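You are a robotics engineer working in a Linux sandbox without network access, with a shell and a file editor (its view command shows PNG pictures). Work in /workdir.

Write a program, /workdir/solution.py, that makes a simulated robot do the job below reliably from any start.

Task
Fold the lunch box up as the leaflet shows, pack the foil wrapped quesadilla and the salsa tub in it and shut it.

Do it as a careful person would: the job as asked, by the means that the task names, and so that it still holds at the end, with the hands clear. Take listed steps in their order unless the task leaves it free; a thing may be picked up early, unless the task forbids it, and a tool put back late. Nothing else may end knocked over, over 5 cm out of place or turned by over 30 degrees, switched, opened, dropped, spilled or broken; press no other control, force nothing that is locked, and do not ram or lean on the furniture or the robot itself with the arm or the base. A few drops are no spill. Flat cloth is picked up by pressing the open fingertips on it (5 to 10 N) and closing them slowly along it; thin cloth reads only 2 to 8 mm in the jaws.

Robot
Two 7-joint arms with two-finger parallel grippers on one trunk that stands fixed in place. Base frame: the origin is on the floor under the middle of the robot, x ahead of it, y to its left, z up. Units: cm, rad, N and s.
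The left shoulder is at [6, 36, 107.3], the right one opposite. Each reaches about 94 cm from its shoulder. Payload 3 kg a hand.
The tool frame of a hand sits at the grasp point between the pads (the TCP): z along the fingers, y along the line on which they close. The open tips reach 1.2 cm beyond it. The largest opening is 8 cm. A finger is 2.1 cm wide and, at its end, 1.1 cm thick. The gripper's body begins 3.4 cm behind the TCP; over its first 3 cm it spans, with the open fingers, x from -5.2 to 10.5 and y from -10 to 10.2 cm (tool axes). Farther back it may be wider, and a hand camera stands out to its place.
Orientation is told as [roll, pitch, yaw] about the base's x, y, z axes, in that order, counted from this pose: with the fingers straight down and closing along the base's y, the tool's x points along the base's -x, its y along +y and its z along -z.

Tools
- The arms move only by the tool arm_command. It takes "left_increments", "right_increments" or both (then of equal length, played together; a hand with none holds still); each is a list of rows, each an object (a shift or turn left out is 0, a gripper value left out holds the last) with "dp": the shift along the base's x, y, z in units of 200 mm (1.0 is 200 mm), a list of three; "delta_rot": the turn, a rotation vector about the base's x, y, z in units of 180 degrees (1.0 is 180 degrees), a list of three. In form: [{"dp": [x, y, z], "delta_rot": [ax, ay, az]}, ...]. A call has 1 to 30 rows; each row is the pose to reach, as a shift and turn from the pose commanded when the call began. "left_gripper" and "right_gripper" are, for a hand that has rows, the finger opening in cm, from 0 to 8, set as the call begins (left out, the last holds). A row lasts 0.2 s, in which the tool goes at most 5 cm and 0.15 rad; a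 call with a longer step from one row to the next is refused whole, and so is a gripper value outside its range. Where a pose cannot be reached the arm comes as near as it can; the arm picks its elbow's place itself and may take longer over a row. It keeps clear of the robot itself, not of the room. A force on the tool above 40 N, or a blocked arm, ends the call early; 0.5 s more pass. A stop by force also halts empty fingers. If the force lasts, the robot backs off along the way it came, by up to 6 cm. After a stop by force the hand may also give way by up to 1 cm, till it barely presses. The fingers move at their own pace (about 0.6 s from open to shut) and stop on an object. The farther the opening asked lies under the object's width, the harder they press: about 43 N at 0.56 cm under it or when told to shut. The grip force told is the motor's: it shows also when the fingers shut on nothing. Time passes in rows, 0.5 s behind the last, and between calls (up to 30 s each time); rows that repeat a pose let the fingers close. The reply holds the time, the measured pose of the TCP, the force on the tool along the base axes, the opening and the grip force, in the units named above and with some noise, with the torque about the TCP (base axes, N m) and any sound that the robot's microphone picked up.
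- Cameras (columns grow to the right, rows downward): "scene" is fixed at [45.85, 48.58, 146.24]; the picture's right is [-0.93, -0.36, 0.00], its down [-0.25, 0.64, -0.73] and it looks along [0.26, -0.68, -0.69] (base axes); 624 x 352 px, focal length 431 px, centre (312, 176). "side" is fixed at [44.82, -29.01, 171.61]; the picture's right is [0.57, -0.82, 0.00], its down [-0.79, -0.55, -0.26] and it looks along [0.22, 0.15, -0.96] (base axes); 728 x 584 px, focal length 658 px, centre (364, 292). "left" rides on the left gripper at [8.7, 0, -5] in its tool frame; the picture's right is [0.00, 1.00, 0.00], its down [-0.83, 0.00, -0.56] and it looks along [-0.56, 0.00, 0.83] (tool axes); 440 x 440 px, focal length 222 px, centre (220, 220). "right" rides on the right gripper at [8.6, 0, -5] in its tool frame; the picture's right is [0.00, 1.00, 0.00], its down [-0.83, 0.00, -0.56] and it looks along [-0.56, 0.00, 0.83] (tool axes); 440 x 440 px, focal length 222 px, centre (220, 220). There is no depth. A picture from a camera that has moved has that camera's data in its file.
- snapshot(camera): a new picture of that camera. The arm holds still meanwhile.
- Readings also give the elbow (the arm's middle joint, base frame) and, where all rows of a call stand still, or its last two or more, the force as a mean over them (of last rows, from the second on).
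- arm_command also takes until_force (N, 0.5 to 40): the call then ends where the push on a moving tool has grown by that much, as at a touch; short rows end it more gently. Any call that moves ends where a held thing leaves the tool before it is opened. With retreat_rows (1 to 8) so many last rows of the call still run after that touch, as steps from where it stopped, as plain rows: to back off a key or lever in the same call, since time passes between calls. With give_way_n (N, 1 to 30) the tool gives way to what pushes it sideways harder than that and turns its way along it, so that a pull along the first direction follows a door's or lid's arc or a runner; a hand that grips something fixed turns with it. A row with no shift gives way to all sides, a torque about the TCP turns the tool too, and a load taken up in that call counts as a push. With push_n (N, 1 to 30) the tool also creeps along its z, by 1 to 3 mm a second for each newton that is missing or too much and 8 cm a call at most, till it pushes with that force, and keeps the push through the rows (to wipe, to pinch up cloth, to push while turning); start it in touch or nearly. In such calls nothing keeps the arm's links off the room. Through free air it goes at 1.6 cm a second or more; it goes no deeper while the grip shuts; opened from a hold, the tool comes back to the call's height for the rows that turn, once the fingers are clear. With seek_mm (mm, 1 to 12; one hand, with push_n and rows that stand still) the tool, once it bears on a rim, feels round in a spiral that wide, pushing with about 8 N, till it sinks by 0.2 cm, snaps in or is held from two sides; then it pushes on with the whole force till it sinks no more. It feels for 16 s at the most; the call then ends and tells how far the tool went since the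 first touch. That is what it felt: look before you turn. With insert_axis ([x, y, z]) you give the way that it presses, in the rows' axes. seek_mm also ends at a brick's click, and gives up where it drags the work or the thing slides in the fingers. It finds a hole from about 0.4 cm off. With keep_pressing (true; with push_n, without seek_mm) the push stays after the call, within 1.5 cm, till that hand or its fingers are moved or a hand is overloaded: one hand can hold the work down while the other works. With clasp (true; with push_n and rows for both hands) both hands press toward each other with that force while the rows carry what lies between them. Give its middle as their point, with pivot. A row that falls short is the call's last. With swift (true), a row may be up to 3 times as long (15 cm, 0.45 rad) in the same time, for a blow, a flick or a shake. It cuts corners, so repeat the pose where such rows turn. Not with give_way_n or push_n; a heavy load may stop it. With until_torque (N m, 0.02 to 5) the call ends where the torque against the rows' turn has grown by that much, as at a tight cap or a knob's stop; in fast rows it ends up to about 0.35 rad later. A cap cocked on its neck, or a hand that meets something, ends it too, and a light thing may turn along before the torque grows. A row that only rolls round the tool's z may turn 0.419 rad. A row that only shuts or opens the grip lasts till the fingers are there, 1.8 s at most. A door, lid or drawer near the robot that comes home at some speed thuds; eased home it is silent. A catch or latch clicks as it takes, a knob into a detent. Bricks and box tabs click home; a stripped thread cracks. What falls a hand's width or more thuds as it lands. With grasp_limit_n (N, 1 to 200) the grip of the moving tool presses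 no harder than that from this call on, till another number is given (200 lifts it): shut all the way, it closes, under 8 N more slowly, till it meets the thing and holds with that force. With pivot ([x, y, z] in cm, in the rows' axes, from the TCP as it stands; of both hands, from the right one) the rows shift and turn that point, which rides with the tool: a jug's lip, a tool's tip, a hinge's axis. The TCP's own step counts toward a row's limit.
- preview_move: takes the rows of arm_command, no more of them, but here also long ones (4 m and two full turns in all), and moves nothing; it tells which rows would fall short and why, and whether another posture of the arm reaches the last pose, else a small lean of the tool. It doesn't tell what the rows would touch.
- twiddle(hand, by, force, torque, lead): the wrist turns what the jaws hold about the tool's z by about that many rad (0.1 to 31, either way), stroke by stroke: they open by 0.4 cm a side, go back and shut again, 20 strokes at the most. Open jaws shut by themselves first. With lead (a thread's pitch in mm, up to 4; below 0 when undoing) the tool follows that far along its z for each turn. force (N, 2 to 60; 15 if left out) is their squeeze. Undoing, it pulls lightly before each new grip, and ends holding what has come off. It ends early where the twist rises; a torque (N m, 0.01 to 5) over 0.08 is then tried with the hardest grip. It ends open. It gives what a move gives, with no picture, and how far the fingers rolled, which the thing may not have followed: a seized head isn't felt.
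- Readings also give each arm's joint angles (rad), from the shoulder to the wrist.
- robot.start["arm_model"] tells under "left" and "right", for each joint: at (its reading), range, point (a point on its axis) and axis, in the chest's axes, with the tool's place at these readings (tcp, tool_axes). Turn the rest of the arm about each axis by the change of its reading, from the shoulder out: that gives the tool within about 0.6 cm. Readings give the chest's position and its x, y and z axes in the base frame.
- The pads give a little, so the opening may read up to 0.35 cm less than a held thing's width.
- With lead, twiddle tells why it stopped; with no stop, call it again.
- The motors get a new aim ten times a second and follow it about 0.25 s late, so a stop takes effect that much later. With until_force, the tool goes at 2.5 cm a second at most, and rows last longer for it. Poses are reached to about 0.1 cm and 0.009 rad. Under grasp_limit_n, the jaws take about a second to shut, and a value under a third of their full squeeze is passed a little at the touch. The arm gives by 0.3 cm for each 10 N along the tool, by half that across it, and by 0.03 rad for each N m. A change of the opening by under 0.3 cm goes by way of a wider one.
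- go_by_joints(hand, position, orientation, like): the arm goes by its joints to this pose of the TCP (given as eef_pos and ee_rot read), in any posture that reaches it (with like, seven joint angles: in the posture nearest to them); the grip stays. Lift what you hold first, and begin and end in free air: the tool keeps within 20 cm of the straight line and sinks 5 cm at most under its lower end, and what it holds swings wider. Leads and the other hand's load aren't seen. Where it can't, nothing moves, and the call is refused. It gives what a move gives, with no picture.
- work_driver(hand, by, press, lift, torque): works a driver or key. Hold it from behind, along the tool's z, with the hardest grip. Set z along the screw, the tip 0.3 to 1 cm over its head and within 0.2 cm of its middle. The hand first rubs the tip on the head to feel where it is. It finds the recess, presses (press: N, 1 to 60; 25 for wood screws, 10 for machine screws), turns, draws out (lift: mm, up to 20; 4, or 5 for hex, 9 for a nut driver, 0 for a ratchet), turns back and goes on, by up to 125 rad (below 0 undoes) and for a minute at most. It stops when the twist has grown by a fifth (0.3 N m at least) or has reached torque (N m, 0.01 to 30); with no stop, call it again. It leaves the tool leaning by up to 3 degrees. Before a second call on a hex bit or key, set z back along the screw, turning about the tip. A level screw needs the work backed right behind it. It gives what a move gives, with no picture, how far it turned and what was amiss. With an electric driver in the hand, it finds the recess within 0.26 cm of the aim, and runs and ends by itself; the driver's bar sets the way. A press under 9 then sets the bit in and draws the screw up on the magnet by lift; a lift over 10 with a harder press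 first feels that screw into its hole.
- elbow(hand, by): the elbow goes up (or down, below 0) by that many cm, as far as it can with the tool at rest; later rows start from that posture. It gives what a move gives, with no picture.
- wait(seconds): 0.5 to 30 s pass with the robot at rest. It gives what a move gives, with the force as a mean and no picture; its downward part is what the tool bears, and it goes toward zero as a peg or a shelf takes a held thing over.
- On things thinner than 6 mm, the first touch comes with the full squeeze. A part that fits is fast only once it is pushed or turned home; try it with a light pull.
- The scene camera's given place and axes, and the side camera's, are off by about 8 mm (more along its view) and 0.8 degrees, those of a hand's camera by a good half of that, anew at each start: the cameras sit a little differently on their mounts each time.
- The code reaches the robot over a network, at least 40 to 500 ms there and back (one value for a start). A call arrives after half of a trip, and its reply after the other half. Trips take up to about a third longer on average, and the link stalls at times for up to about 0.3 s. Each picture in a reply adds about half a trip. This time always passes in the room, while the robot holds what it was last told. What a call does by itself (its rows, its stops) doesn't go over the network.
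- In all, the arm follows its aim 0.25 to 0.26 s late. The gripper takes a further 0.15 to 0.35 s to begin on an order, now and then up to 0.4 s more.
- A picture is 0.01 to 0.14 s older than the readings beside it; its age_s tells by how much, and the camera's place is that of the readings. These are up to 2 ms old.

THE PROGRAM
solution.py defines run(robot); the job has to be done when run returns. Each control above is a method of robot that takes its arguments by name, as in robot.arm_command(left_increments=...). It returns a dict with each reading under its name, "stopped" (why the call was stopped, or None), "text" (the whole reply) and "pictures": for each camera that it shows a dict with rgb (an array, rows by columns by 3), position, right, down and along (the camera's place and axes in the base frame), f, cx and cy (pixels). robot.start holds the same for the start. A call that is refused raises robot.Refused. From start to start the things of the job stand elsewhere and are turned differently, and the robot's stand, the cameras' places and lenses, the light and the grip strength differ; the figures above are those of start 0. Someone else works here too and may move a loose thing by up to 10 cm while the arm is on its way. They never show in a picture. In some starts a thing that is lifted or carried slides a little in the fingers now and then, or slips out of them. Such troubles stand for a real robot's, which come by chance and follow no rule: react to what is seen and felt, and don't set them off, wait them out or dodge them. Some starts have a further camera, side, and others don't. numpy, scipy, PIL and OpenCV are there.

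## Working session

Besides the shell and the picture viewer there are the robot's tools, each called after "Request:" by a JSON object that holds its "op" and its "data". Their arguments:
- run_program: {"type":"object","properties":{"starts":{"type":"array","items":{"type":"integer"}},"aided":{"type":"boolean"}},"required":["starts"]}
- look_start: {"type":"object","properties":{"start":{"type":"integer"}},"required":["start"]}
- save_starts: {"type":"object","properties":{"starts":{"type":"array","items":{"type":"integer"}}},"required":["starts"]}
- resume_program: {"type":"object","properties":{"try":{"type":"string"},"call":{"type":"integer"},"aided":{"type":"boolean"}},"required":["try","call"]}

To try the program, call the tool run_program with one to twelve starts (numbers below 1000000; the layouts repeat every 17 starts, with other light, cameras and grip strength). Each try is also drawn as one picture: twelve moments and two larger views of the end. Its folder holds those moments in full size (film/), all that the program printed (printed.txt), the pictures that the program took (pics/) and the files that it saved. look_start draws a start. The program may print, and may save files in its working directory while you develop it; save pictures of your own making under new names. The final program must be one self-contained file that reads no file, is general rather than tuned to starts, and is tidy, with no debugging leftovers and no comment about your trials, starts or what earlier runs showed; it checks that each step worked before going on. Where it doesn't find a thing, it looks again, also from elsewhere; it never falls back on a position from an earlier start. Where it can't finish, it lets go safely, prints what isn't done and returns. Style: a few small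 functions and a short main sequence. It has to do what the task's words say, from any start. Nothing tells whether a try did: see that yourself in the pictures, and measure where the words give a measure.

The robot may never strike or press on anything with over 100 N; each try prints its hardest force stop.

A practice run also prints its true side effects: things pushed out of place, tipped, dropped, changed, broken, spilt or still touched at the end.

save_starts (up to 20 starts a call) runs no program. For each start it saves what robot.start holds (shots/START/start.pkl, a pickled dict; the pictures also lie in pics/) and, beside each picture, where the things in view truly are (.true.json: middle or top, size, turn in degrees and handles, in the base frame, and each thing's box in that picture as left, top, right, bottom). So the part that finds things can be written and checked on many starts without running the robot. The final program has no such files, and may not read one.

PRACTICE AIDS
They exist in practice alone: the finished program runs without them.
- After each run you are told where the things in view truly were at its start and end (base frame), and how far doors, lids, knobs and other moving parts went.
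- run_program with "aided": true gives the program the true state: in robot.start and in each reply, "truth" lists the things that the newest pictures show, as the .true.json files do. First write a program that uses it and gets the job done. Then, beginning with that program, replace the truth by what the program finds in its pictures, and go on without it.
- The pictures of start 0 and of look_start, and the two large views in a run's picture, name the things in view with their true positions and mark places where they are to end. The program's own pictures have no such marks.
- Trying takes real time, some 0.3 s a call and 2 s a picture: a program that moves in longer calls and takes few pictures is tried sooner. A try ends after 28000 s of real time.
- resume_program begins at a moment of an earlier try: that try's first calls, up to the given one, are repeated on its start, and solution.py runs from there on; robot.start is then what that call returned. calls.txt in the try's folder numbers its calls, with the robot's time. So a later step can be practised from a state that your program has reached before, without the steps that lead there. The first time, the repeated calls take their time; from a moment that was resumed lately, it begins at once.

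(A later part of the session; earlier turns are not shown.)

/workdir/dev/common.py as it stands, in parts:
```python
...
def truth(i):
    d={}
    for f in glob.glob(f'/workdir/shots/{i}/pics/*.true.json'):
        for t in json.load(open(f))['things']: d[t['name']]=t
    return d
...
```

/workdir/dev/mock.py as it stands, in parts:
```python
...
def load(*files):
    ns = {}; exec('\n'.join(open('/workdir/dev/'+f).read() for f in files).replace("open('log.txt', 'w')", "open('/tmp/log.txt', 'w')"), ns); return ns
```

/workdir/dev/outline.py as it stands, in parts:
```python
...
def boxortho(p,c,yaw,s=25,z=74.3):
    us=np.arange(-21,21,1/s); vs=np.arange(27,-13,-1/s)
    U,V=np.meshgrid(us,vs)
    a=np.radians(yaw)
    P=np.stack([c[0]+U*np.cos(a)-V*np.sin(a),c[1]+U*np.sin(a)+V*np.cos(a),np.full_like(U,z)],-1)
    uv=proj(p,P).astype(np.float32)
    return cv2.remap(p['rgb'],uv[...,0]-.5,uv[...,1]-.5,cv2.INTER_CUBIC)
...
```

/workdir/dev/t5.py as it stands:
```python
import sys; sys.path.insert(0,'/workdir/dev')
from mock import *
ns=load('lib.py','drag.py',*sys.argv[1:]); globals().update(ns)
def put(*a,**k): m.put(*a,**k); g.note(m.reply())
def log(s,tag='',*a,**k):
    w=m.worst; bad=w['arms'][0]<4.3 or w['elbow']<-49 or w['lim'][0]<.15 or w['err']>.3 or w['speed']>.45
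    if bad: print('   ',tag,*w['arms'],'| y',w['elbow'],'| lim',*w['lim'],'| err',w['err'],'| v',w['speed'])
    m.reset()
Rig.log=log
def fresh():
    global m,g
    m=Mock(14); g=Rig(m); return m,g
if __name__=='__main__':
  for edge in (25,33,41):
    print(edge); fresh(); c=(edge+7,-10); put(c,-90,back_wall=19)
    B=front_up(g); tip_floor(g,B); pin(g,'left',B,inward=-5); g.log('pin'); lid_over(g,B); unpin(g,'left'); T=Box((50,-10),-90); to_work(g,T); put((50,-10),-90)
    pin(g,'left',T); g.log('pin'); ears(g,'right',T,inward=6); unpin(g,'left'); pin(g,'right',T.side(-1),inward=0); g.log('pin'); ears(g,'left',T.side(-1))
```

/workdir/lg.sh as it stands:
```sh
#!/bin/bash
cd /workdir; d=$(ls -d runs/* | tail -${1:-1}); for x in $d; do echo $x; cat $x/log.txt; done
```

```bash
cd /workdir && ./lg.sh; cat runs/058_start14/printed.txt | head; grep -n "click" -r runs/058_start14/*.txt | head
```

```text
runs/058_start14
[9] taken: l[-5.34 -6.07 4.20] F[0.3 0.4 3.7] g0.26 e[-0.06 0.15 0.24] 0.5d r[22.05 19.27 23.98] F[-0.9 0.1 0.4] g0.00 | BW=70 FW=75 LBE=-1 LID=1 RBE=-1 RLW=1? TF=1? @31.8,-9.2,-92
[15] carried: l[-5.61 -5.77 4.16] F[1.5 -0.1 9.6] g0.28 e[0.13 0.03 0.25] 0.6d r[22.01 -0.02 23.99] F[0.6 0.5 0.1] g0.00 | BW=67 FW=81 LBE=-1 RBE=-1 RLW=1? TF=1? @50.1,-9.9,-90
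[18] front 90: l[-5.60 -5.71 4.15] F[0.7 1.0 8.5] g0.30 e[0.14 0.09 0.24] 0.4d r[9.79 -2.59 3.87] F[1.4 -1.3 -0.3] g0.00 | BW=67? FW=81 LBE=-1 RBE=-1 RFE=85 RLW=1 TF=1? @50.2,-9.8,-89
[19] front top: l[-5.63 -5.71 4.15] F[1.3 -0.0 7.2] g0.28 e[0.11 0.09 0.24] 0.1d r[6.60 -2.44 3.83] F[-0.1 1.2 -0.2] g0.00 e[-0.14 -0.03 -0.08] 0.4d | BW=67 FW=81 LBE=-1 RBE=-1 RFE=152 RLW=1? TF=1? @50.2,-9.9,-90
[20] front free: l[-5.63 -5.72 4.14] F[-2.6 0.4 7.1] g0.28 e[0.11 0.08 0.23] 0.1d r[12.50 -3.73 9.37] F[-0.1 -0.4 0.9] g0.00 e[-0.19 0.07 -0.01] 0.3d | BW=67 FW=81 LBE=-1 RBE=-1 RFE=78 RLW=1? TF=1? @50.1,-9.9,-90
[21] behind: l[-5.78 -5.52 4.12] F[-5.2 -0.9 4.0] g0.28 e[-0.04 0.28 0.21] 1.3d r[11.73 13.58 1.80] F[6.3 0.1 2.8] g6.98 e[0.25 0.31 0.13] 0.8d | BW=71 FW=82 LBE=-1 RBE=-1 RFE=78? RLW=4 TF=1? @50.5,-9.4,-87
[22] back 50: l[-5.65 -5.80 4.11] F[-0.4 0.3 4.3] g0.27 e[0.09 -0.00 0.20] 0.3d r[14.76 6.65 3.01] F[0.6 0.4 -1.7] g6.98 | BW=74 FW=81 LBE=-1 RBE=39 RFE=78 RLW=1 TF=1? @50.1,-9.8,-90
[23] back 90: l[-5.65 -5.85 4.11] F[0.9 -1.8 9.4] g0.27 e[0.09 -0.05 0.20] 0.2d r[10.81 2.50 4.13] F[0.6 0.7 -0.7] g2.48 | BW=66 FW=81 LBE=-1 RBE=88 RFE=78 RLW=1 TF=1? @50.0,-9.9,-90
[24] back top: l[-5.64 -5.83 4.11] F[1.8 1.9 4.7] g0.27 e[0.10 -0.03 0.20] 0.3d r[7.11 3.46 4.18] F[0.1 0.2 0.3] g2.49 | BW=63 FW=82 LBE=-1? RBE=143 RFE=78 RLW=1 TF=1? @50.0,-9.8,-90
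[25] back free: l[-5.63 -5.84 4.12] F[0.1 0.5 8.5] g0.27 e[0.11 -0.04 0.21] 0.2d r[14.39 2.59 9.87] F[-0.9 1.1 0.1] g2.49 | BW=63? FW=81 LBE=-1 RBE=70 RFE=78 RLW=1 TF=1? @50.0,-9.8,-90
[29] both: l[5.63 -5.82 4.12] F[0.6 -0.1 10.1] g0.27 e[-0.11 -0.02 0.21] 0.2d r[-5.71 -5.83 3.90] F[-0.1 -0.7 0.2] g0.26 qr[0.2 0.4 0.3 2.5 1.8 0.3 -2.9] | BW=63 FW=82 LBE=-1 RBE=70 RFE=78 RLW=1? TF=1? @50.0,-9.8,-90
[31] over: l[8.23 -6.84 8.90] F[-0.6 -0.5 -0.1] g2.45 e[-0.24 -0.30 -0.31] 0.5d r[-5.71 -5.82 3.91] F[0.1 -0.1 0.7] g0.26 qr[0.2 0.4 0.3 2.5 1.8 0.3 -2.9] | BW=63 FW=82 LBE=-1 RBE=70 RFE=78 RLW=1? TF=1? @50.0,-9.9,-90
[34] front 90: l[9.93 -2.35 4.07] F[0.8 -0.6 -0.7] g0.01 e[0.11 0.11 0.17] 0.4d r[-5.81 -5.81 3.96] F[-1.3 -0.0 0.4] g0.26 qr[0.2 0.4 0.3 2.5 1.8 0.3 -2.9] | BW=64 FW=81 LBE=-1 LFE=87 RBE=70 RFE=78 RLW=1? TF=1? @50.1,-10.0,-91
[35] front top: l[6.77 -2.32 3.90] F[0.6 1.4 0.1] g0.01 r[-5.78 -5.85 3.94] F[0.5 -0.1 0.0] g0.26 qr[0.2 0.4 0.3 2.5 1.8 0.3 -2.9] | BW=64 FW=82 LBE=-1 LFE=148 RBE=70 RFE=78 RLW=1? TF=1? @50.0,-9.9,-90
[36] front free: l[12.77 -3.78 9.18] F[-0.2 0.3 -0.1] g0.01 e[0.08 0.02 -0.20] 0.4d r[-5.79 -5.83 3.93] F[-0.8 0.1 1.0] g0.26 qr[0.2 0.4 0.3 2.5 1.8 0.3 -2.9] | BW=65 FW=82 LBE=-1 LFE=76 RBE=70 RFE=78 RLW=1? TF=1? @50.0,-9.9,-90
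[37] behind: l[11.97 13.40 1.87] F[7.0 2.1 2.6] g7.02 e[0.49 0.13 0.20] 0.4d r[-6.02 -5.85 3.97] F[-5.5 -1.0 0.9] g0.26 e[-0.28 -0.05 0.06] 1.6d qr[0.2 0.4 0.3 2.5 1.8 0.3 -2.9] | BW=66 FW=82 LBE=-1 LFE=76? LLW=5 RBE=70 RFE=78 RLW=1? TF=1? @50.2,-10.4,-92
[38] back 50: l[14.77 6.72 3.16] F[1.2 0.6 -0.7] g7.01 r[-5.76 -5.85 3.95] F[0.1 -0.6 0.5] g0.26 qr[0.2 0.4 0.3 2.5 1.8 0.3 -2.9] | BW=66? FW=82 LBE=40 LFE=76 RBE=70 RFE=78 RLW=1? TF=1? @49.9,-9.9,-90
[39] back 90: l[10.94 2.78 4.24] F[1.2 0.5 -0.4] g2.48 e[0.03 0.26 0.04] 0.4d r[-5.79 -5.84 3.96] F[-1.1 -0.5 1.2] g0.26 qr[0.2 0.4 0.3 2.5 1.8 0.3 -2.9] | BW=66 FW=82 LBE=89 LFE=76 RBE=70 RFE=78 RLW=1? TF=1? @50.0,-9.9,-90
[40] back top: l[7.10 3.60 4.22] F[0.9 -0.4 0.3] g2.51 r[-5.77 -5.82 3.97] F[-0.8 -0.5 0.3] g0.26 qr[0.2 0.4 0.3 2.5 1.8 0.3 -2.9] | BW=66 FW=81 LBE=146 LFE=76 RBE=70 RFE=78 RLW=1? TF=1? @50.0,-9.9,-90
[41] back free: l[14.49 2.58 9.86] F[0.1 -0.1 0.2] g2.51 r[-5.75 -5.83 3.96] F[0.9 -0.5 0.8] g0.26 qr[0.2 0.4 0.3 2.5 1.8 0.3 -2.9] | BW=66? FW=81 LBE=74 LFE=76 RBE=70 RFE=78 RLW=1? TF=1? @50.0,-9.9,-90
[41] ears done: l[52.58 4.49 83.86] F[-0.1 0.1 0.2] g2.51 r[44.17 -15.75 77.96] F[-0.5 0.9 0.8] g0.26 qr[0.2 0.4 0.3 2.5 1.8 0.3 -2.9] | BW=66? FW=81 LBE=74 LFE=76 RBE=70 RFE=78 RLW=1? TF=1? @50.0,-9.9,-90
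[42] lifted: l[14.46 2.59 9.83] F[-0.2 -0.2 0.1] g2.51 r[-5.76 -5.95 7.47] F[-0.1 -0.0 1.0] g0.26 e[-0.02 0.11 0.10] 0.3d qr[0.2 0.2 0.3 2.6 1.9 0.4 -3.0] | BW=66? FW=61 LBE=74 LFE=76 RBE=70 RFE=78 RIW=1 RLW=1? ROW=4 RWT=1 TF=1? @49.9,-9.3,-90 tilt18
[47] level: l[16.56 -3.04 4.74] F[1.3 -1.2 -0.2] g0.00 r[-5.74 -6.01 3.89] F[-2.3 1.1 1.7] g0.26 qr[0.3 0.4 0.2 2.5 2.0 0.3 -3.1] | BW=64 FW=77 LBE=74 LFE=76 LIW=8 LOW=33 LWT=9 RBE=70 RFE=78 RIW=1 RLW=1? ROW=1 RWT=1 TF=1? @50.1,-9.9,-91
[48] flap 70: l[12.52 -3.07 9.03] F[1.8 0.9 0.0] g0.00 r[-5.74 -6.09 3.89] F[-0.9 0.6 1.5] g0.26 qr[0.3 0.4 0.2 2.5 2.0 0.3 -3.1] | BW=64? FW=77 LBE=79 LFE=83 LIW=6 LOW=69 LWT=6 RBE=70 RFE=78 RIW=1 RLW=1? ROW=1 RWT=1 TF=1? @50.0,-9.9,-90
[50] flap 88: l[10.28 -1.51 10.26] F[0.5 0.0 0.5] g0.00 r[-5.68 -5.31 3.94] F[-0.4 -0.2 0.6] g0.26 | BW=64? FW=90 LBE=87 LFE=89 LIW=4 LOW=85 LWT=5 RBE=70 RFE=78 RIW=1 RLW=1? ROW=1 RWT=1 TF=1? @50.0,-9.8,-90
[51] b 50: l[5.87 -1.47 9.60] F[2.7 -0.9 0.6] g0.00 r[-5.72 -5.28 3.92] F[-1.3 -1.0 1.1] g0.26 | BW=64 FW=90 LBE=94 LFE=90 LIW=13 LOW=90 LWT=37 RBE=70 RFE=78 RIW=1? RLW=1? ROW=1 RWT=1 TF=1? @50.0,-9.9,-90
[52] b 85: l[8.07 -0.03 6.85] F[-0.9 -2.7 4.5] g5.48 e[-0.01 -0.03 0.19] 0.4d r[-5.64 -5.26 3.92] F[3.4 0.4 0.7] g0.26 | BW=64 FW=90 LBE=84 LFE=88 LIW=36 LOW=72 LWT=67 RBE=70 RFE=78 RIW=1? RLW=1? ROW=1 RWT=1 TF=1? @50.1,-9.8,-90
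[53] b 105: l[7.56 -0.03 5.81] F[-3.6 -2.9 10.7] g5.54 e[-0.30 -0.03 0.50] 0.8d r[-5.64 -5.26 3.92] F[2.4 1.4 0.4] g0.26 | BW=64 FW=89 LBE=94 LFE=89 LIW=81 LOW=81 LWT=31 RBE=70 RFE=78 RIW=1? RLW=1? ROW=1 RWT=1 TF=1? @50.1,-9.8,-90
[54] b 135: l[6.88 0.00 4.15] F[-0.4 0.9 5.3] g3.78 e[-0.09 -0.00 0.35] 0.5d r[-5.71 -5.29 3.92] F[-2.3 -1.5 3.3] g0.26 | BW=64 FW=90 LBE=92 LFE=89 LIW=87 LOW=89 LWT=45 RBE=70 RFE=78 RIW=1? RLW=1? ROW=1 RWT=1 TF=1? @50.0,-9.9,-90
[55] b 155: l[7.25 -0.01 4.07] F[-1.2 -4.2 14.3] g2.92 e[-0.27 -0.01 0.80] 0.5d r[-5.71 -5.29 3.92] F[-1.9 -0.4 0.4] g0.26 | BW=65 FW=90 LBE=89 LFE=89 LIW=103 LOW=88 LWT=37 RBE=70 RFE=78 RIW=1? RLW=1? ROW=1 RWT=1 TF=1? @50.0,-9.9,-90
[56] pinch: l[7.56 0.01 4.07] F[-10.4 -3.0 15.2] g2.93 e[-0.66 0.01 1.02] 1.5d r[-5.43 -5.28 3.94] F[5.1 1.4 0.2] g0.26 e[0.31 -0.01 -0.01] 0.4d | BW=65 FW=90 LBE=89 LFE=89 LIW=107 LOW=89 LWT=34 RBE=70 RFE=78 RIW=1? RLW=1? ROW=1 RWT=1 TF=1? @50.1,-9.6,-90
[57] down: l[7.57 0.02 4.05] F[-2.8 -7.8 31.6] g2.84 e[-0.65 0.02 1.60] 1.3d r[-5.43 -5.28 3.94] F[5.5 1.5 0.0] g0.26 e[0.31 -0.01 -0.01] 0.4d | BW=65 FW=89 LBE=89 LFE=89 LIW=108 LOW=89 LWT=34 RBE=70 RFE=78 RIW=1? RLW=1? ROW=1 RWT=1 TF=1? @50.1,-9.6,-90
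   STOP stopped in row 3 (left hand): the force on the tool passed its limit at 42 N (the readings are from after the stop); the commanded pose is now the measured one
[58] HALT: l[50.12 -2.43 78.10] F[-0.3 -0.9 3.7] g2.93 r[44.82 -15.42 77.95] F[0.3 0.2 -0.2] g0.26 | BW=65 FW=89 LBE=89 LFE=89 LIW=107 LOW=89 LWT=34 RBE=70 RFE=78 RIW=1? RLW=1? ROW=1 RWT=1 TF=1? @50.2,-9.6,-90
[]
```

View /workdir/runs/058_start14/film.png

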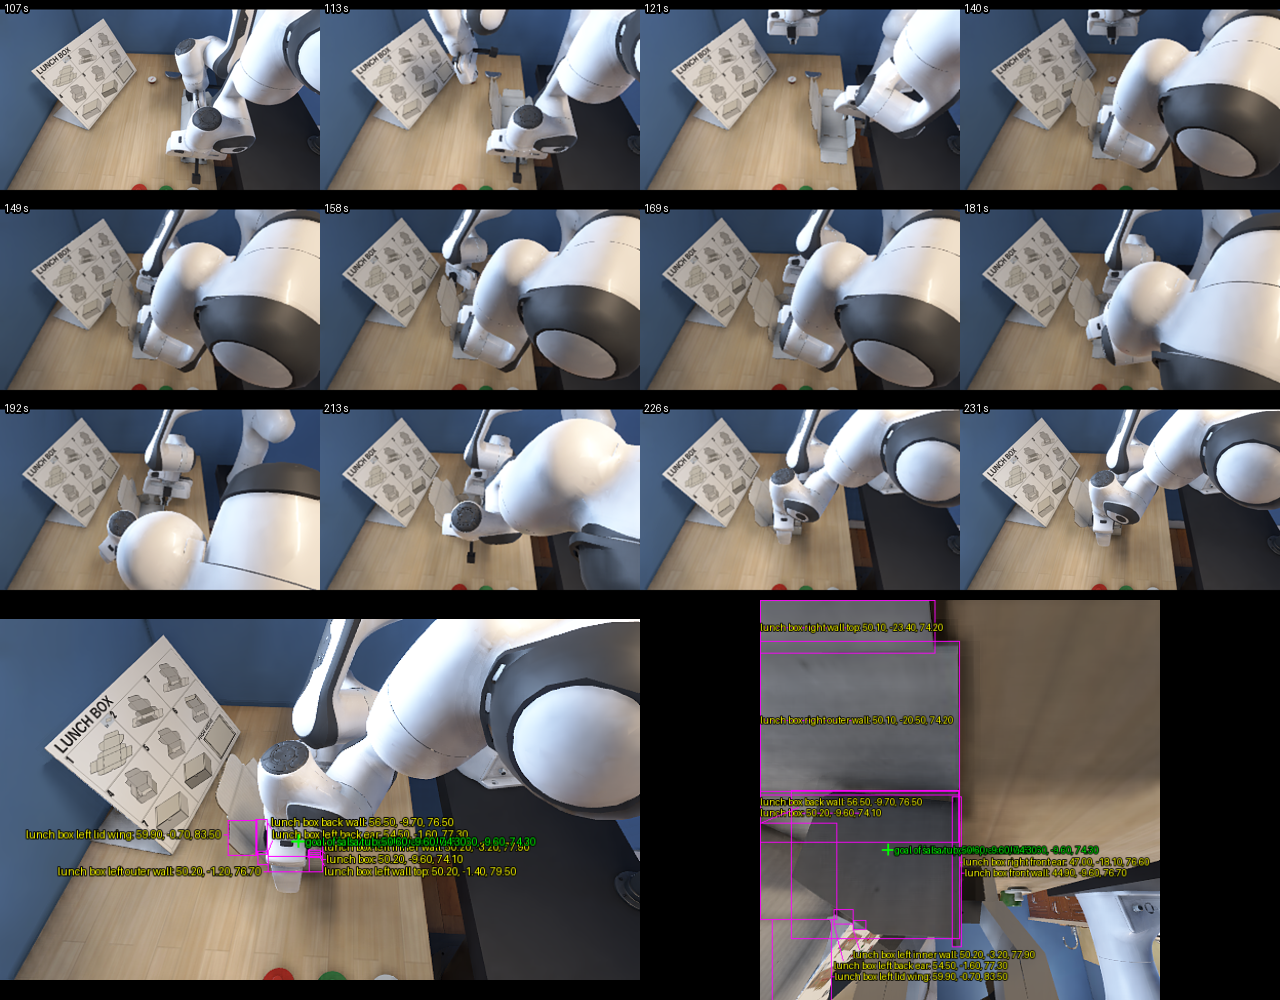

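```bash
cd /workdir && cat dev/common.py dev/outline.py; ls pics | tail -30; sed -n 95,125p runs/058_start14/calls.txt
```

```text
import pickle,json,glob,numpy as np,cv2
from PIL import Image
def load(i): return pickle.load(open(f'/workdir/shots/{i}/start.pkl','rb'))
def truth(i):
    d={}
    for f in glob.glob(f'/workdir/shots/{i}/pics/*.true.json'):
        for t in json.load(open(f))['things']: d[t['name']]=t
    return d
def proj(p,P):
    d=np.asarray(P,float)-p['position']
    z=d@p['along']
    return np.stack([p['cx']+p['f']*(d@p['right'])/z,p['cy']+p['f']*(d@p['down'])/z],-1)
def ortho(p,x0,x1,y0,y1,s,z=74.0):
    # image: up = +x, left = +y
    xs=np.arange(x1,x0,-1/s); ys=np.arange(y1,y0,-1/s)
    X,Y=np.meshgrid(xs,ys,indexing='ij')
    uv=proj(p,np.stack([X,Y,np.full_like(X,z)],-1)).astype(np.float32)
    return cv2.remap(p['rgb'],uv[...,0]-.5,uv[...,1]-.5,cv2.INTER_LINEAR)
import sys; sys.path.insert(0,'/workdir/dev')
from common import *
def boxortho(p,c,yaw,s=25,z=74.3):
    us=np.arange(-21,21,1/s); vs=np.arange(27,-13,-1/s)
    U,V=np.meshgrid(us,vs)
    a=np.radians(yaw)
    P=np.stack([c[0]+U*np.cos(a)-V*np.sin(a),c[1]+U*np.sin(a)+V*np.cos(a),np.full_like(U,z)],-1)
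    uv=proj(p,P).astype(np.float32)
    return cv2.remap(p['rgb'],uv[...,0]-.5,uv[...,1]-.5,cv2.INTER_CUBIC)
if __name__=='__main__':
    for i in range(17):
        T=truth(i); b=T['lunch box']; c=np.array(b['centre'][:2])
        ax=[t['axis'] for n,t in T.items() if 'axis' in t]
        a=np.radians(b['yaw']); M=np.array([[np.cos(a),np.sin(a)],[-np.sin(a),np.cos(a)]])
        if i in (0,1,4,13):
          for n,t in T.items():
            if 'pivot' in t: print(i,n,(M@(np.array(t['pivot'][:2])-c)).round(2),(M@(np.array(t['centre'][:2])-c)).round(2),t['shut_open'])
    i=5;T=truth(i); b=T['lunch box']
    im=boxortho(load(i)['pictures']['side'],b['centre'],b['yaw']).copy()
    Image.fromarray(im).save('/tmp/a.png')
95 180.8 s arm_command
96 183.3 s arm_command
97 185.9 s arm_command
98 188.6 s arm_command
99 191.7 s arm_command
100 194.1 s arm_command
101 196.6 s arm_command
102 199.8 s arm_command
103 201.5 s arm_command
104 202.3 s arm_command
105 206.3 s go_by_joints
106 207.7 s arm_command
107 209.2 s arm_command
108 211.4 s arm_command
109 213.3 s arm_command
110 216.5 s arm_command
111 218.2 s arm_command
112 220.1 s arm_command
113 222.1 s arm_command
114 223.4 s arm_command
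115 225.5 s arm_command
116 226.7 s arm_command
117 228.0 s arm_command
118 229.4 s arm_command
119 230.7 s arm_command
```

```bash
cd /workdir && python3 - <<'E'
import sys; sys.path.insert(0,'dev')
from outline import *
i=5;T=truth(i); b=T['lunch box']
im=boxortho(load(i)['pictures']['side'],b['centre'],b['yaw'],s=20).copy()
Image.fromarray(im).save('/tmp/a.png')
E
```

```text
(no output)
```

View /tmp/a.png

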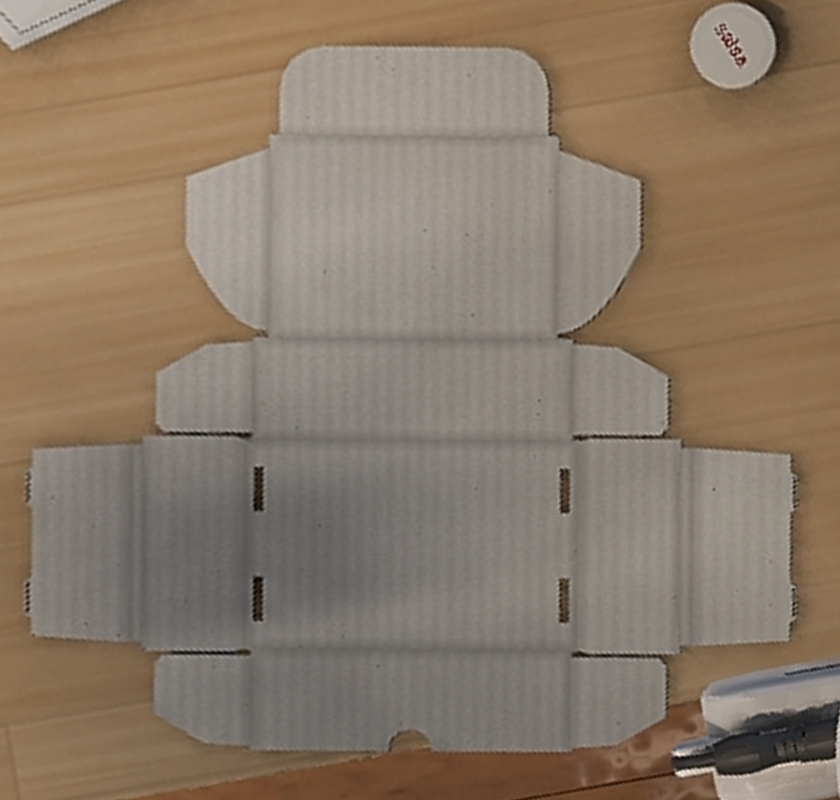

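```bash
cd /workdir && grep -E "(FW|BW)=1[2-9][0-9]" runs/*/log.txt | cut -c1-260 | tail -24
```

```text
runs/014_start5/log.txt:[46] 135: r[4.95 -4.21 4.17] F[3.1 -10.3 7.7] e[-0.05 -0.32 0.30] 2.5d | FW=124 @47.5,-6.0,-99
runs/014_start5/log.txt:[49] 150: r[4.98 -3.60 3.49] F[5.9 -14.2 11.2] e[-0.02 -0.37 0.42] 3.1d | FW=138 LFE=-7 RFE=-7 @47.5,-6.0,-99
runs/039_start14/log.txt:[45] lid 155: l[-16.94 -0.05 1.58] F[-1.7 -0.2 18.7] g6.07 e[0.28 0.03 0.44] 0.8d r[2.01 -5.42 6.93] F[-0.5 0.8 0.9] g0.02 | BW=135 FW=60 LID=31 RWT=1? TF=1 @41.7,-9.8,-96
runs/039_start14/log.txt:[46] lid 159: l[-16.94 -0.05 1.58] F[-3.1 -1.3 19.1] g6.07 e[0.28 0.03 0.44] 0.8d r[2.05 -5.71 6.13] F[0.6 0.5 2.2] g0.02 | BW=136 FW=60 LBE=-2 LID=35 RWT=1? TF=1 @41.7,-9.8,-96
runs/039_start14/log.txt:[49] front 150: l[-16.88 0.01 1.59] F[1.0 1.0 17.2] g6.01 e[0.33 0.09 0.45] 0.5d r[3.93 -3.31 3.83] F[1.8 -6.7 13.7] g0.02 e[-0.07 -0.08 0.55] 0.2d | BW=70 FW=140 LBE=-1 LFE=-4 LID=17 RBE=-1 RFE=-4 RWT=1 TF=1? @42.3,-9.9,-94
runs/039_start14/log.txt:[51] front 158: l[-16.96 0.12 1.63] F[0.1 0.2 0.9] g6.01 r[3.92 -2.93 3.66] F[-1.2 0.2 2.5] g0.55 | BW=69 FW=137 LBE=-1 LFE=-8 LID=17? RBE=-1 RFE=-8 RWT=1 TF=1? @43.2,-9.9,-93
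runs/040_start14/log.txt:[26] swung: l[-5.46 -2.82 3.93] F[-1.4 1.9 8.0] g0.23 e[0.04 -0.03 0.23] 0.2d r[17.08 13.40 5.97] F[0.5 -0.3 0.2] g8.00 e[-0.16 -0.08 -0.12] 0.1d | BW=16 FW=125 LWT=1 RWT=1 @31.0,-9.5,-90
runs/048_start14/log.txt:[35] swung: l[-6.35 -2.93 3.42] F[0.1 -2.0 12.4] g0.24 r[11.52 20.59 15.53] F[0.9 0.2 0.6] g8.00 e[0.12 0.09 0.06] 0.3d | FW=125 RBE=1 RFE=1 RLW=1 @31.9,-9.2,-92
runs/052_start14/log.txt:[54] lid 140: l[-17.37 0.25 1.59] F[1.7 -2.5 20.0] g5.99 e[-0.14 0.45 0.66] 0.5d r[3.46 -2.53 8.73] F[0.9 -0.1 0.7] g0.02 | BW=135 FW=58 LID=8 RBE=1? RLW=1 TF=1 @31.4,-9.4,-93
runs/052_start14/log.txt:[55] lid 147: l[-17.37 0.25 1.59] F[0.2 -2.3 18.7] g5.99 e[-0.14 0.45 0.66] 0.5d r[3.49 -3.31 7.56] F[-0.9 1.9 1.5] g0.02 | BW=138 FW=58 LBE=-4 LID=14 RBE=1? RLW=1 TF=1 @31.4,-9.4,-93
runs/053_start14/log.txt:[48] lid 140: l[-17.29 -0.18 1.58] F[-0.7 -1.6 21.8] g5.92 e[-0.08 -0.13 0.69] 0.4d r[3.56 -2.52 8.78] F[0.4 1.1 1.8] g0.00 | BW=135 FW=38 LID=8 RBE=1? RLW=1 ROW=1? TF=1 @32.9,-9.3,-99
runs/053_start14/log.txt:[49] lid 147: l[-17.29 -0.18 1.58] F[-0.2 -0.7 21.0] g5.92 e[-0.08 -0.13 0.69] 0.4d r[3.55 -3.15 7.90] F[1.5 0.6 2.1] g0.00 e[0.05 0.09 0.13] 0.1d | BW=138 FW=38 LBE=-3 LID=13 RBE=1? RLW=1 ROW=1? TF=1 @32.9,-9.3,-99
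runs/055_start14/log.txt:[4] over: l[-17.23 0.18 1.61] F[1.9 0.8 16.3] g6.03 e[-0.04 0.04 0.61] 0.6d r[3.08 -3.98 4.18] F[0.8 -2.9 1.7] g0.00 | BW=68 FW=128 LBE=-1 RBE=-1 RLW=1? @51.2,-9.9,-91
runs/055_start14/log.txt:[5] over more: l[-17.23 0.18 1.61] F[2.1 1.6 15.9] g6.03 e[-0.04 0.04 0.61] 0.5d r[3.06 -3.67 3.93] F[0.1 -2.2 3.2] g0.00 e[0.06 0.07 0.12] 0.1d | BW=68 FW=134 LBE=-1 RBE=-1 RLW=1? @51.2,-9.9,-91
```

```bash
cd /workdir
cat dev/mock.py dev/t8.py dev/t9.py dev/model.py
```

```text
"""kinematic stand-in for the robot: postures, joint limits, elbow, arm-arm distance"""
import pickle, numpy as np
from scipy.spatial.transform import Rotation as Rot
DOWN = np.diag([-1., 1., -1.])
def rv(a, t):
    K = np.array([[0, -a[2], a[1]], [a[2], 0, -a[0]], [-a[1], a[0], 0]]); return np.eye(3)+np.sin(t)*K+(1-np.cos(t))*K @ K
class Mock:
    class Refused(Exception): pass
    def __init__(s, st=14):
        S = pickle.load(open(f'/workdir/shots/{st}/start.pkl', 'rb')); s.S = S; s.M = S['arm_model']; s.CH = np.array(S['chest position'])
        s.q = {h: np.array(S[h+'_joint angles']) for h in ('left', 'right')}; s.gap = dict(left=8, right=8)
        s.A = {h: (np.array(m['axis'])/np.linalg.norm(m['axis'], axis=1)[:, None], np.array(m['point'])) for h, m in s.M.items() if h in s.q}
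        s.cmd = {h: s.fk(h, s.q[h])[:2] for h in s.q}; s.t = 0; s.truth = []; s.reset(); s.start = {**S, **s.reply()}; s.hook = None
    def reset(s): s.worst = dict(arms=(99,), elbow=99, lim=(9,), err=0, speed=0)
    def fk(s, h, q):
        m = s.M[h]; R = np.eye(3); t = np.zeros(3); a = []; p = []
        for ax, pt, d in zip(*s.A[h], q-m['at']):
            a.append(R @ ax); p.append(R @ pt+t); r = rv(ax, d); t = t+R @ (pt-r @ pt); R = R @ r
        P = R @ m['tcp']+t; a = np.array(a); p = np.array(p)
        return P+s.CH, Rot.from_matrix(R @ np.array(m['tool_axes']).T).as_matrix(), np.c_[np.cross(a, P-p), a*20].T, a, p+s.CH
    def solve(s, h, q, P, R, like=None, n=5):
        rg = np.array(s.M[h]['range']); q = q.copy()
        for i in range(n):
            p, r, J = s.fk(h, q)[:3]; e = np.r_[P-p, 20*Rot.from_matrix(R @ r.T).as_rotvec()]
            if like is None and np.abs(e).max() < .02: break
            for k in range(2):
                Ji = J.T @ np.linalg.inv(J @ J.T+np.eye(6)*.05); d = Ji @ e
                if like is not None and i < n-10: d += (np.eye(7)-Ji @ J) @ (like-q)*.3
                d *= min(1, .25/max(1e-9, np.abs(d).max())); bad = (q+d < rg[:, 0]) | (q+d > rg[:, 1])
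                if not bad.any(): break
                J = J*~bad
            q = np.clip(q+d, rg[:, 0], rg[:, 1])
        return q, np.linalg.norm(e)
    def balls(s, h, q):
        P, R, _, a, p = s.fk(h, q); E, W = p[3], p[4]; f = a[4]*np.sign(a[4] @ (W-E)); a6 = a[5]; z = R[:, 2]; out = []
        def cap(n, u, v, r): out.extend((n, c, r) for c in np.linspace(u, v, int(np.linalg.norm(u-v)/2.5)+2))
        cap('elbow', E-6*a[3], E+6*a[3], 6); cap('fore', W-34*f, W-21*f, 6); cap('fork', W-20*f+6*a6, W+8*a6, 4.8); cap('l6', W-2*a6, W+5*a6, 5.2)
        cap('l7', P-25*z, P-13*z, 5); cap('hand', P-7*z-8*R[:, 1], P-7*z+8*R[:, 1], 4); cap('cam', P-7*z+9*R[:, 0], P-8*z, 1.8)
        return [o[0] for o in out], np.array([o[1] for o in out]), np.array([o[2] for o in out])
    def apart(s, q=None):
        q = q or s.q; (n, c, r), (m, d, t) = [s.balls(h, q[h]) for h in ('left', 'right')]
        D = np.linalg.norm(c[:, None]-d, axis=2)-r[:, None]-t
        H = np.isin(n, ('hand', 'cam'))[:, None] & np.isin(m, ('hand', 'cam')); D = D+H*30
        i, j = np.unravel_index(D.argmin(), D.shape); return round(D[i, j], 1), n[i], m[j]
    def check(s):
        w = s.worst; w['arms'] = min(w['arms'], s.apart()); n, c, r = s.balls('right', s.q['right']); w['elbow'] = min(w['elbow'], round((c[:, 1]-r).min(), 1))
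        for h, q in s.q.items():
            rg = np.array(s.M[h]['range']); d = np.minimum(q-rg[:, 0], rg[:, 1]-q); w['lim'] = min(w['lim'], (round(d.min(), 2), h[0], int(d.argmin())+1))
        if s.hook: s.hook(s)
    def reply(s):
        r = dict(stopped=None, text='', time_s=s.t, truth=s.truth, pictures={})
        for h, q in s.q.items():
            p, R = s.cmd[h]
            r.update({h+'_eef_pos': p, h+'_ee_rot': Rot.from_matrix(R @ DOWN).as_euler('xyz'), h+'_contact_force': np.zeros(3), h+'_finger_gap': s.gap[h], h+'_joint angles': q, h+'_grasp_force': 0, h+'_elbow': s.fk(h, q)[4][3], h+'_wrist_torque': np.zeros(3)})
        return r
    def arm_command(s, **a):
        hs = [h for h in s.q if h+'_increments' in a]; c0 = dict(s.cmd)
        for h in hs: s.gap[h] = a.get(h+'_gripper', s.gap[h])
        for i in range(len(a[hs[0]+'_increments'])):
            for h in hs:
                row = a[h+'_increments'][i]; s.cmd[h] = (c0[h][0]+20*np.array(row.get('dp', [0]*3)), Rot.from_rotvec(np.pi*np.array(row.get('delta_rot', [0]*3))).as_matrix() @ c0[h][1])
                q, e = s.solve(h, s.q[h], *s.cmd[h], n=8); s.worst['speed'] = max(s.worst['speed'], round(np.abs(q-s.q[h]).max(), 2)); s.q[h] = q; s.worst['err'] = max(s.worst['err'], round(e, 1))
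            s.t += .2; s.check()
        s.t += .6; return s.reply()
    def go_by_joints(s, hand, position, orientation, like):
        s.cmd[hand] = (np.array(position), Rot.from_euler('xyz', orientation).as_matrix() @ DOWN); q0 = s.q[hand]
        q, e = s.solve(hand, np.array(like), *s.cmd[hand], like=np.array(like), n=80); s.worst['err'] = max(s.worst['err'], round(e, 1)); keep = s.cmd[hand]
        for f in np.linspace(0, 1, 9)[1:]: s.q[hand] = q0+(q-q0)*f; s.cmd[hand] = s.fk(hand, s.q[hand])[:2]; s.check()
        s.cmd[hand] = keep; s.t += 2; return s.reply()
    def preview_move(s, **a): return s.reply()
    def put(s, c, yaw, **ang):
        s.truth = [dict(name='lunch box', centre=list(c), yaw=yaw, tilt=0)]+[dict(name='lunch box '+k.replace('_', ' '), now=v) for k, v in ang.items()]
def load(*files):
    ns = {}; exec('\n'.join(open('/workdir/dev/'+f).read() for f in files).replace("open('log.txt', 'w')", "open('/tmp/log.txt', 'w')"), ns); return ns
import sys; sys.path.insert(0,'/workdir/dev')
import t5
from t5 import *
m,g=fresh(); put((32,-10),-90); pin(g,'left',truebox(g)); m.reset(); m.start={**m.start,**m.reply()}; run(m)
import sys, itertools; sys.path.insert(0,'/workdir/dev')
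import t5
from t5 import *
m,g=fresh()
def ev(P,inw):
    q={h:posture(g,h,P[h],inw[h]) for h in P}; n,c,r=m.balls('right',q['right'])
    lim=min(np.minimum(q[h]-np.array(m.M[h]['range'])[:,0],np.array(m.M[h]['range'])[:,1]-q[h]).min() for h in q)
    return m.apart(q), round((c[:,1]-r).min(),1), round(lim,2), np.array([q['left'][5],q['right'][5],q['left'][1],q['right'][1]])
if __name__=='__main__':
  for k,h,o in ((1,'right','left'),(-1,'left','right')):
    print(h)
    for yaw,lean in itertools.product((-90,-115,-135),(-18,-28)):
        B=Box((50,-8),yaw).side(k); P={o:wall_grip(B,-5.2,90,lean=lean),h:B.pose((6.8,0,2.8),hand(270,0,0))}
        res=[(ev(P,dict(left=il,right=ir)),il,ir) for il in (-12,-5,5) for ir in (-8,-3,4)]
        res=[r for r in res if r[0][1]>-49.5 and r[0][2]>.2]; best=max(res,key=lambda r:r[0][0][0]) if res else None
        print(yaw,lean,best)
import numpy as np, cv2, itertools
from scipy.spatial import ConvexHull
from scipy.spatial.transform import Rotation as Rot
np.set_printoptions(precision=2, suppress=True, linewidth=200)
DOWN = np.diag([-1., 1., -1.]); X, Y, Z = np.eye(3)
def rot(axis, deg):
    a = np.asarray(axis, float); return Rot.from_rotvec(a/np.linalg.norm(a)*np.radians(deg)).as_matrix()
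def hand(cam, lean=0., roll=0.): return rot(Z, cam+180) @ rot(Y, lean) @ rot(X, roll) @ DOWN
class Hull:
    def __init__(s, name, P, raw=None):
        s.name = name
        if raw: s.V, s.E, s.S, s.edges = raw; return
        P = np.asarray(P, float); h = ConvexHull(P); s.V = P
        s.E = np.unique(h.equations.round(5), axis=0)
        ed = {}
        for t, eq in zip(h.simplices, h.equations):
            for a, b in itertools.combinations(sorted(t), 2): ed.setdefault((a, b), []).append(eq[:3])
        s.edges = [k for k, n in ed.items() if n[0] @ n[1] < 0.9999]
        s.S = np.vstack([np.linspace(P[a], P[b], int(np.linalg.norm(P[a]-P[b])/0.25)+2) for a, b in s.edges])
    def at(s, p, R):
        n = s.E[:, :3] @ R.T
        return Hull(s.name, None, (s.V @ R.T+p, np.c_[n, s.E[:, 3]-n @ p], s.S @ R.T+p, s.edges))
    def sd(s, P): return (P @ s.E[:, :3].T+s.E[:, 3]).max(1)
def dist(a, b):
    if (np.maximum(a.V.min(0)-b.V.max(0), b.V.min(0)-a.V.max(0))).max() > 4: return 4.
    return min(a.sd(b.S).min(), b.sd(a.S).min())
def cub(x, y, z): return list(itertools.product(x, y, z))
def cyl(r, z0, z1, n=12): return [(r*np.cos(a), r*np.sin(a), z) for a in np.arange(n)*2*np.pi/n for z in (z0, z1)]
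FING = [Hull('f+' if k > 0 else 'f-', cub((-1., 1.), (0, k*1.1), (1.2,))+cub((-1.05, 1.05), (0, k*2.5), (-2.2, -3.4))) for k in (1, -1)]
cam = np.array(cub((-1.3, 1.3), (-1.4, 1.4), (-2.8, 0))) @ rot(Y, -34).T+[8.7, 0, -5]
BODY = [Hull('body', cub((-2, 2), (-9.6, 9.6), (-3.4,))+cub((-2.2, 2.2), (-10.2, 10.2), (-4.5, -10.9))+cub((-3.1, 3.1), (-2, 2), (-9.5, -11))),
        Hull('bbox', cub((-5.2, -2.8), (-1.8, 1.8), (-4.3, -8.2))), Hull('cam', cam),
        Hull('stalk', cub((3,), (-.5, .5), (-9, -10))+cub((9,), (-.5, .5), (-6.7, -7.7))), Hull('l7', cyl(4.5, -11, -27))]
def hand_hulls(p, R, gap=0):
    return [FING[0].at(p+R[:, 1]*gap/2, R), FING[1].at(p-R[:, 1]*gap/2, R)]+[h.at(p, R) for h in BODY]
def at_tip(q, R, T=(0, 0, 1.2), gap=0): return hand_hulls(np.asarray(q, float)-R @ np.asarray(T, float), R, gap)
def slab(name, poly): return Hull(name, [(u, v, w) for u, v in poly for w in (0, .3)])
def rect(u0, u1, v0, v1): return [(u0, v0), (u1, v0), (u1, v1), (u0, v1)]
HZ = 0.15
PAN = {'floor': (None, None, None, rect(-8.2, 8.2, -5.15, 5.15)),
       'FW': ('floor', (0, -5.27), -X, rect(-7.9, 7.9, -10.2, -5.4)), 'BW': ('floor', (0, 5.27), X, rect(-7.9, 7.9, 5.4, 10.2)),
       'LID': ('BW', (0, 10.31), X, rect(-7.1, 7.1, 10.45, 20.35)),
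       'TF': ('LID', (0, 20.48), X, [(-6.7, 20.6), (6.7, 20.6), (6.7, 23), (6, 24.3), (4.6, 24.95), (-4.6, 24.95), (-6, 24.3), (-6.7, 23)])}
for S, k in (('L', -1), ('R', 1)):
    m = lambda P: [(k*u, v) for u, v in P]; ax = -k*Y
    ear = [(8.15, 5.55), (12.5, 5.55), (12.87, 5.95), (12.87, 8.55), (10.4, 10.05), (8.15, 10.2)]
    PAN[S+'OW'] = ('floor', (k*8.33, 0), ax, m(rect(8.45, 13.3, -5.4, 5.4)))
    PAN[S+'WT'] = (S+'OW', (k*13.42, 0), ax, m(rect(13.45, 14.1, -5.05, 5.05)))
    PAN[S+'IW'] = (S+'WT', (k*14.12, 0), ax, m([(14.25, -5.05), (19.06, -4.7), (19.06, 4.7), (14.25, 5.05)]))
    PAN[S+'FE'] = ('FW', (k*8., 0), ax, m([(u, -v) for u, v in ear])); PAN[S+'BE'] = ('BW', (k*8., 0), ax, m(ear))
    PAN[S+'LW'] = ('LID', (k*7.2, 0), ax, m([(7.35, 10.6), (8.6, 11), (10, 12.7), (11.35, 15), (11.35, 18.5), (7.35, 19.8)]))
SL = {n: slab(n, p[3]) for n, p in PAN.items()}
def frames(ang):
    F = {}
    for n, (par, piv, ax, _) in PAN.items():
        if par is None: F[n] = (np.zeros(3), np.eye(3)); continue
        c = np.array([*piv, HZ]); R = rot(ax, ang.get(n, 0)); p0, R0 = F[par]
        F[n] = (p0+R0 @ (c-R @ c), R0 @ R)
    return F
def card(**ang): return [SL[n].at(*f) for n, f in frames(ang).items()]
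def on(n, u, v, w=0., **ang):
    p, R = frames(ang)[n]; return p+R @ np.array([u, v, w])
def clear(A, B, lim=0.6, skip=()):
    return {f'{a.name}/{b.name}': round(float(d), 2) for a in A for b in B if a.name != b.name+'x' and (a.name, b.name) not in skip and (d := dist(a, b)) < lim}
def low(A, lim=0.6): return {h.name: round(float(h.V[:, 2].min()), 2) for h in A if h.V[:, 2].min() < lim}
def draw(groups, name='/tmp/m.png', views=((0, 0), (90, 0), (0, 90)), s=11, c=(0, 2, 8), size=480):
    ims = []
    for az, el in views:
        Rv = (rot(Z, az) @ rot(X, -el)).T; im = np.full((size, size, 3), 255, np.uint8)
        pr = lambda P: np.stack([size/2+s*((P-c) @ Rv.T)[..., 0], size/2-s*((P-c) @ Rv.T)[..., 2]], -1).round().astype(int)
        for G, col in zip(groups, [(0, 0, 0), (0, 0, 220), (220, 0, 0), (0, 150, 0)]):
            for h in G:
                q = pr(h.V)
                for a, b in h.edges: cv2.line(im, tuple(map(int, q[a])), tuple(map(int, q[b])), col, 1, cv2.LINE_AA)
        ims.append(im)
    if name: cv2.imwrite(name, np.hstack(ims))
    return np.hstack(ims)
```

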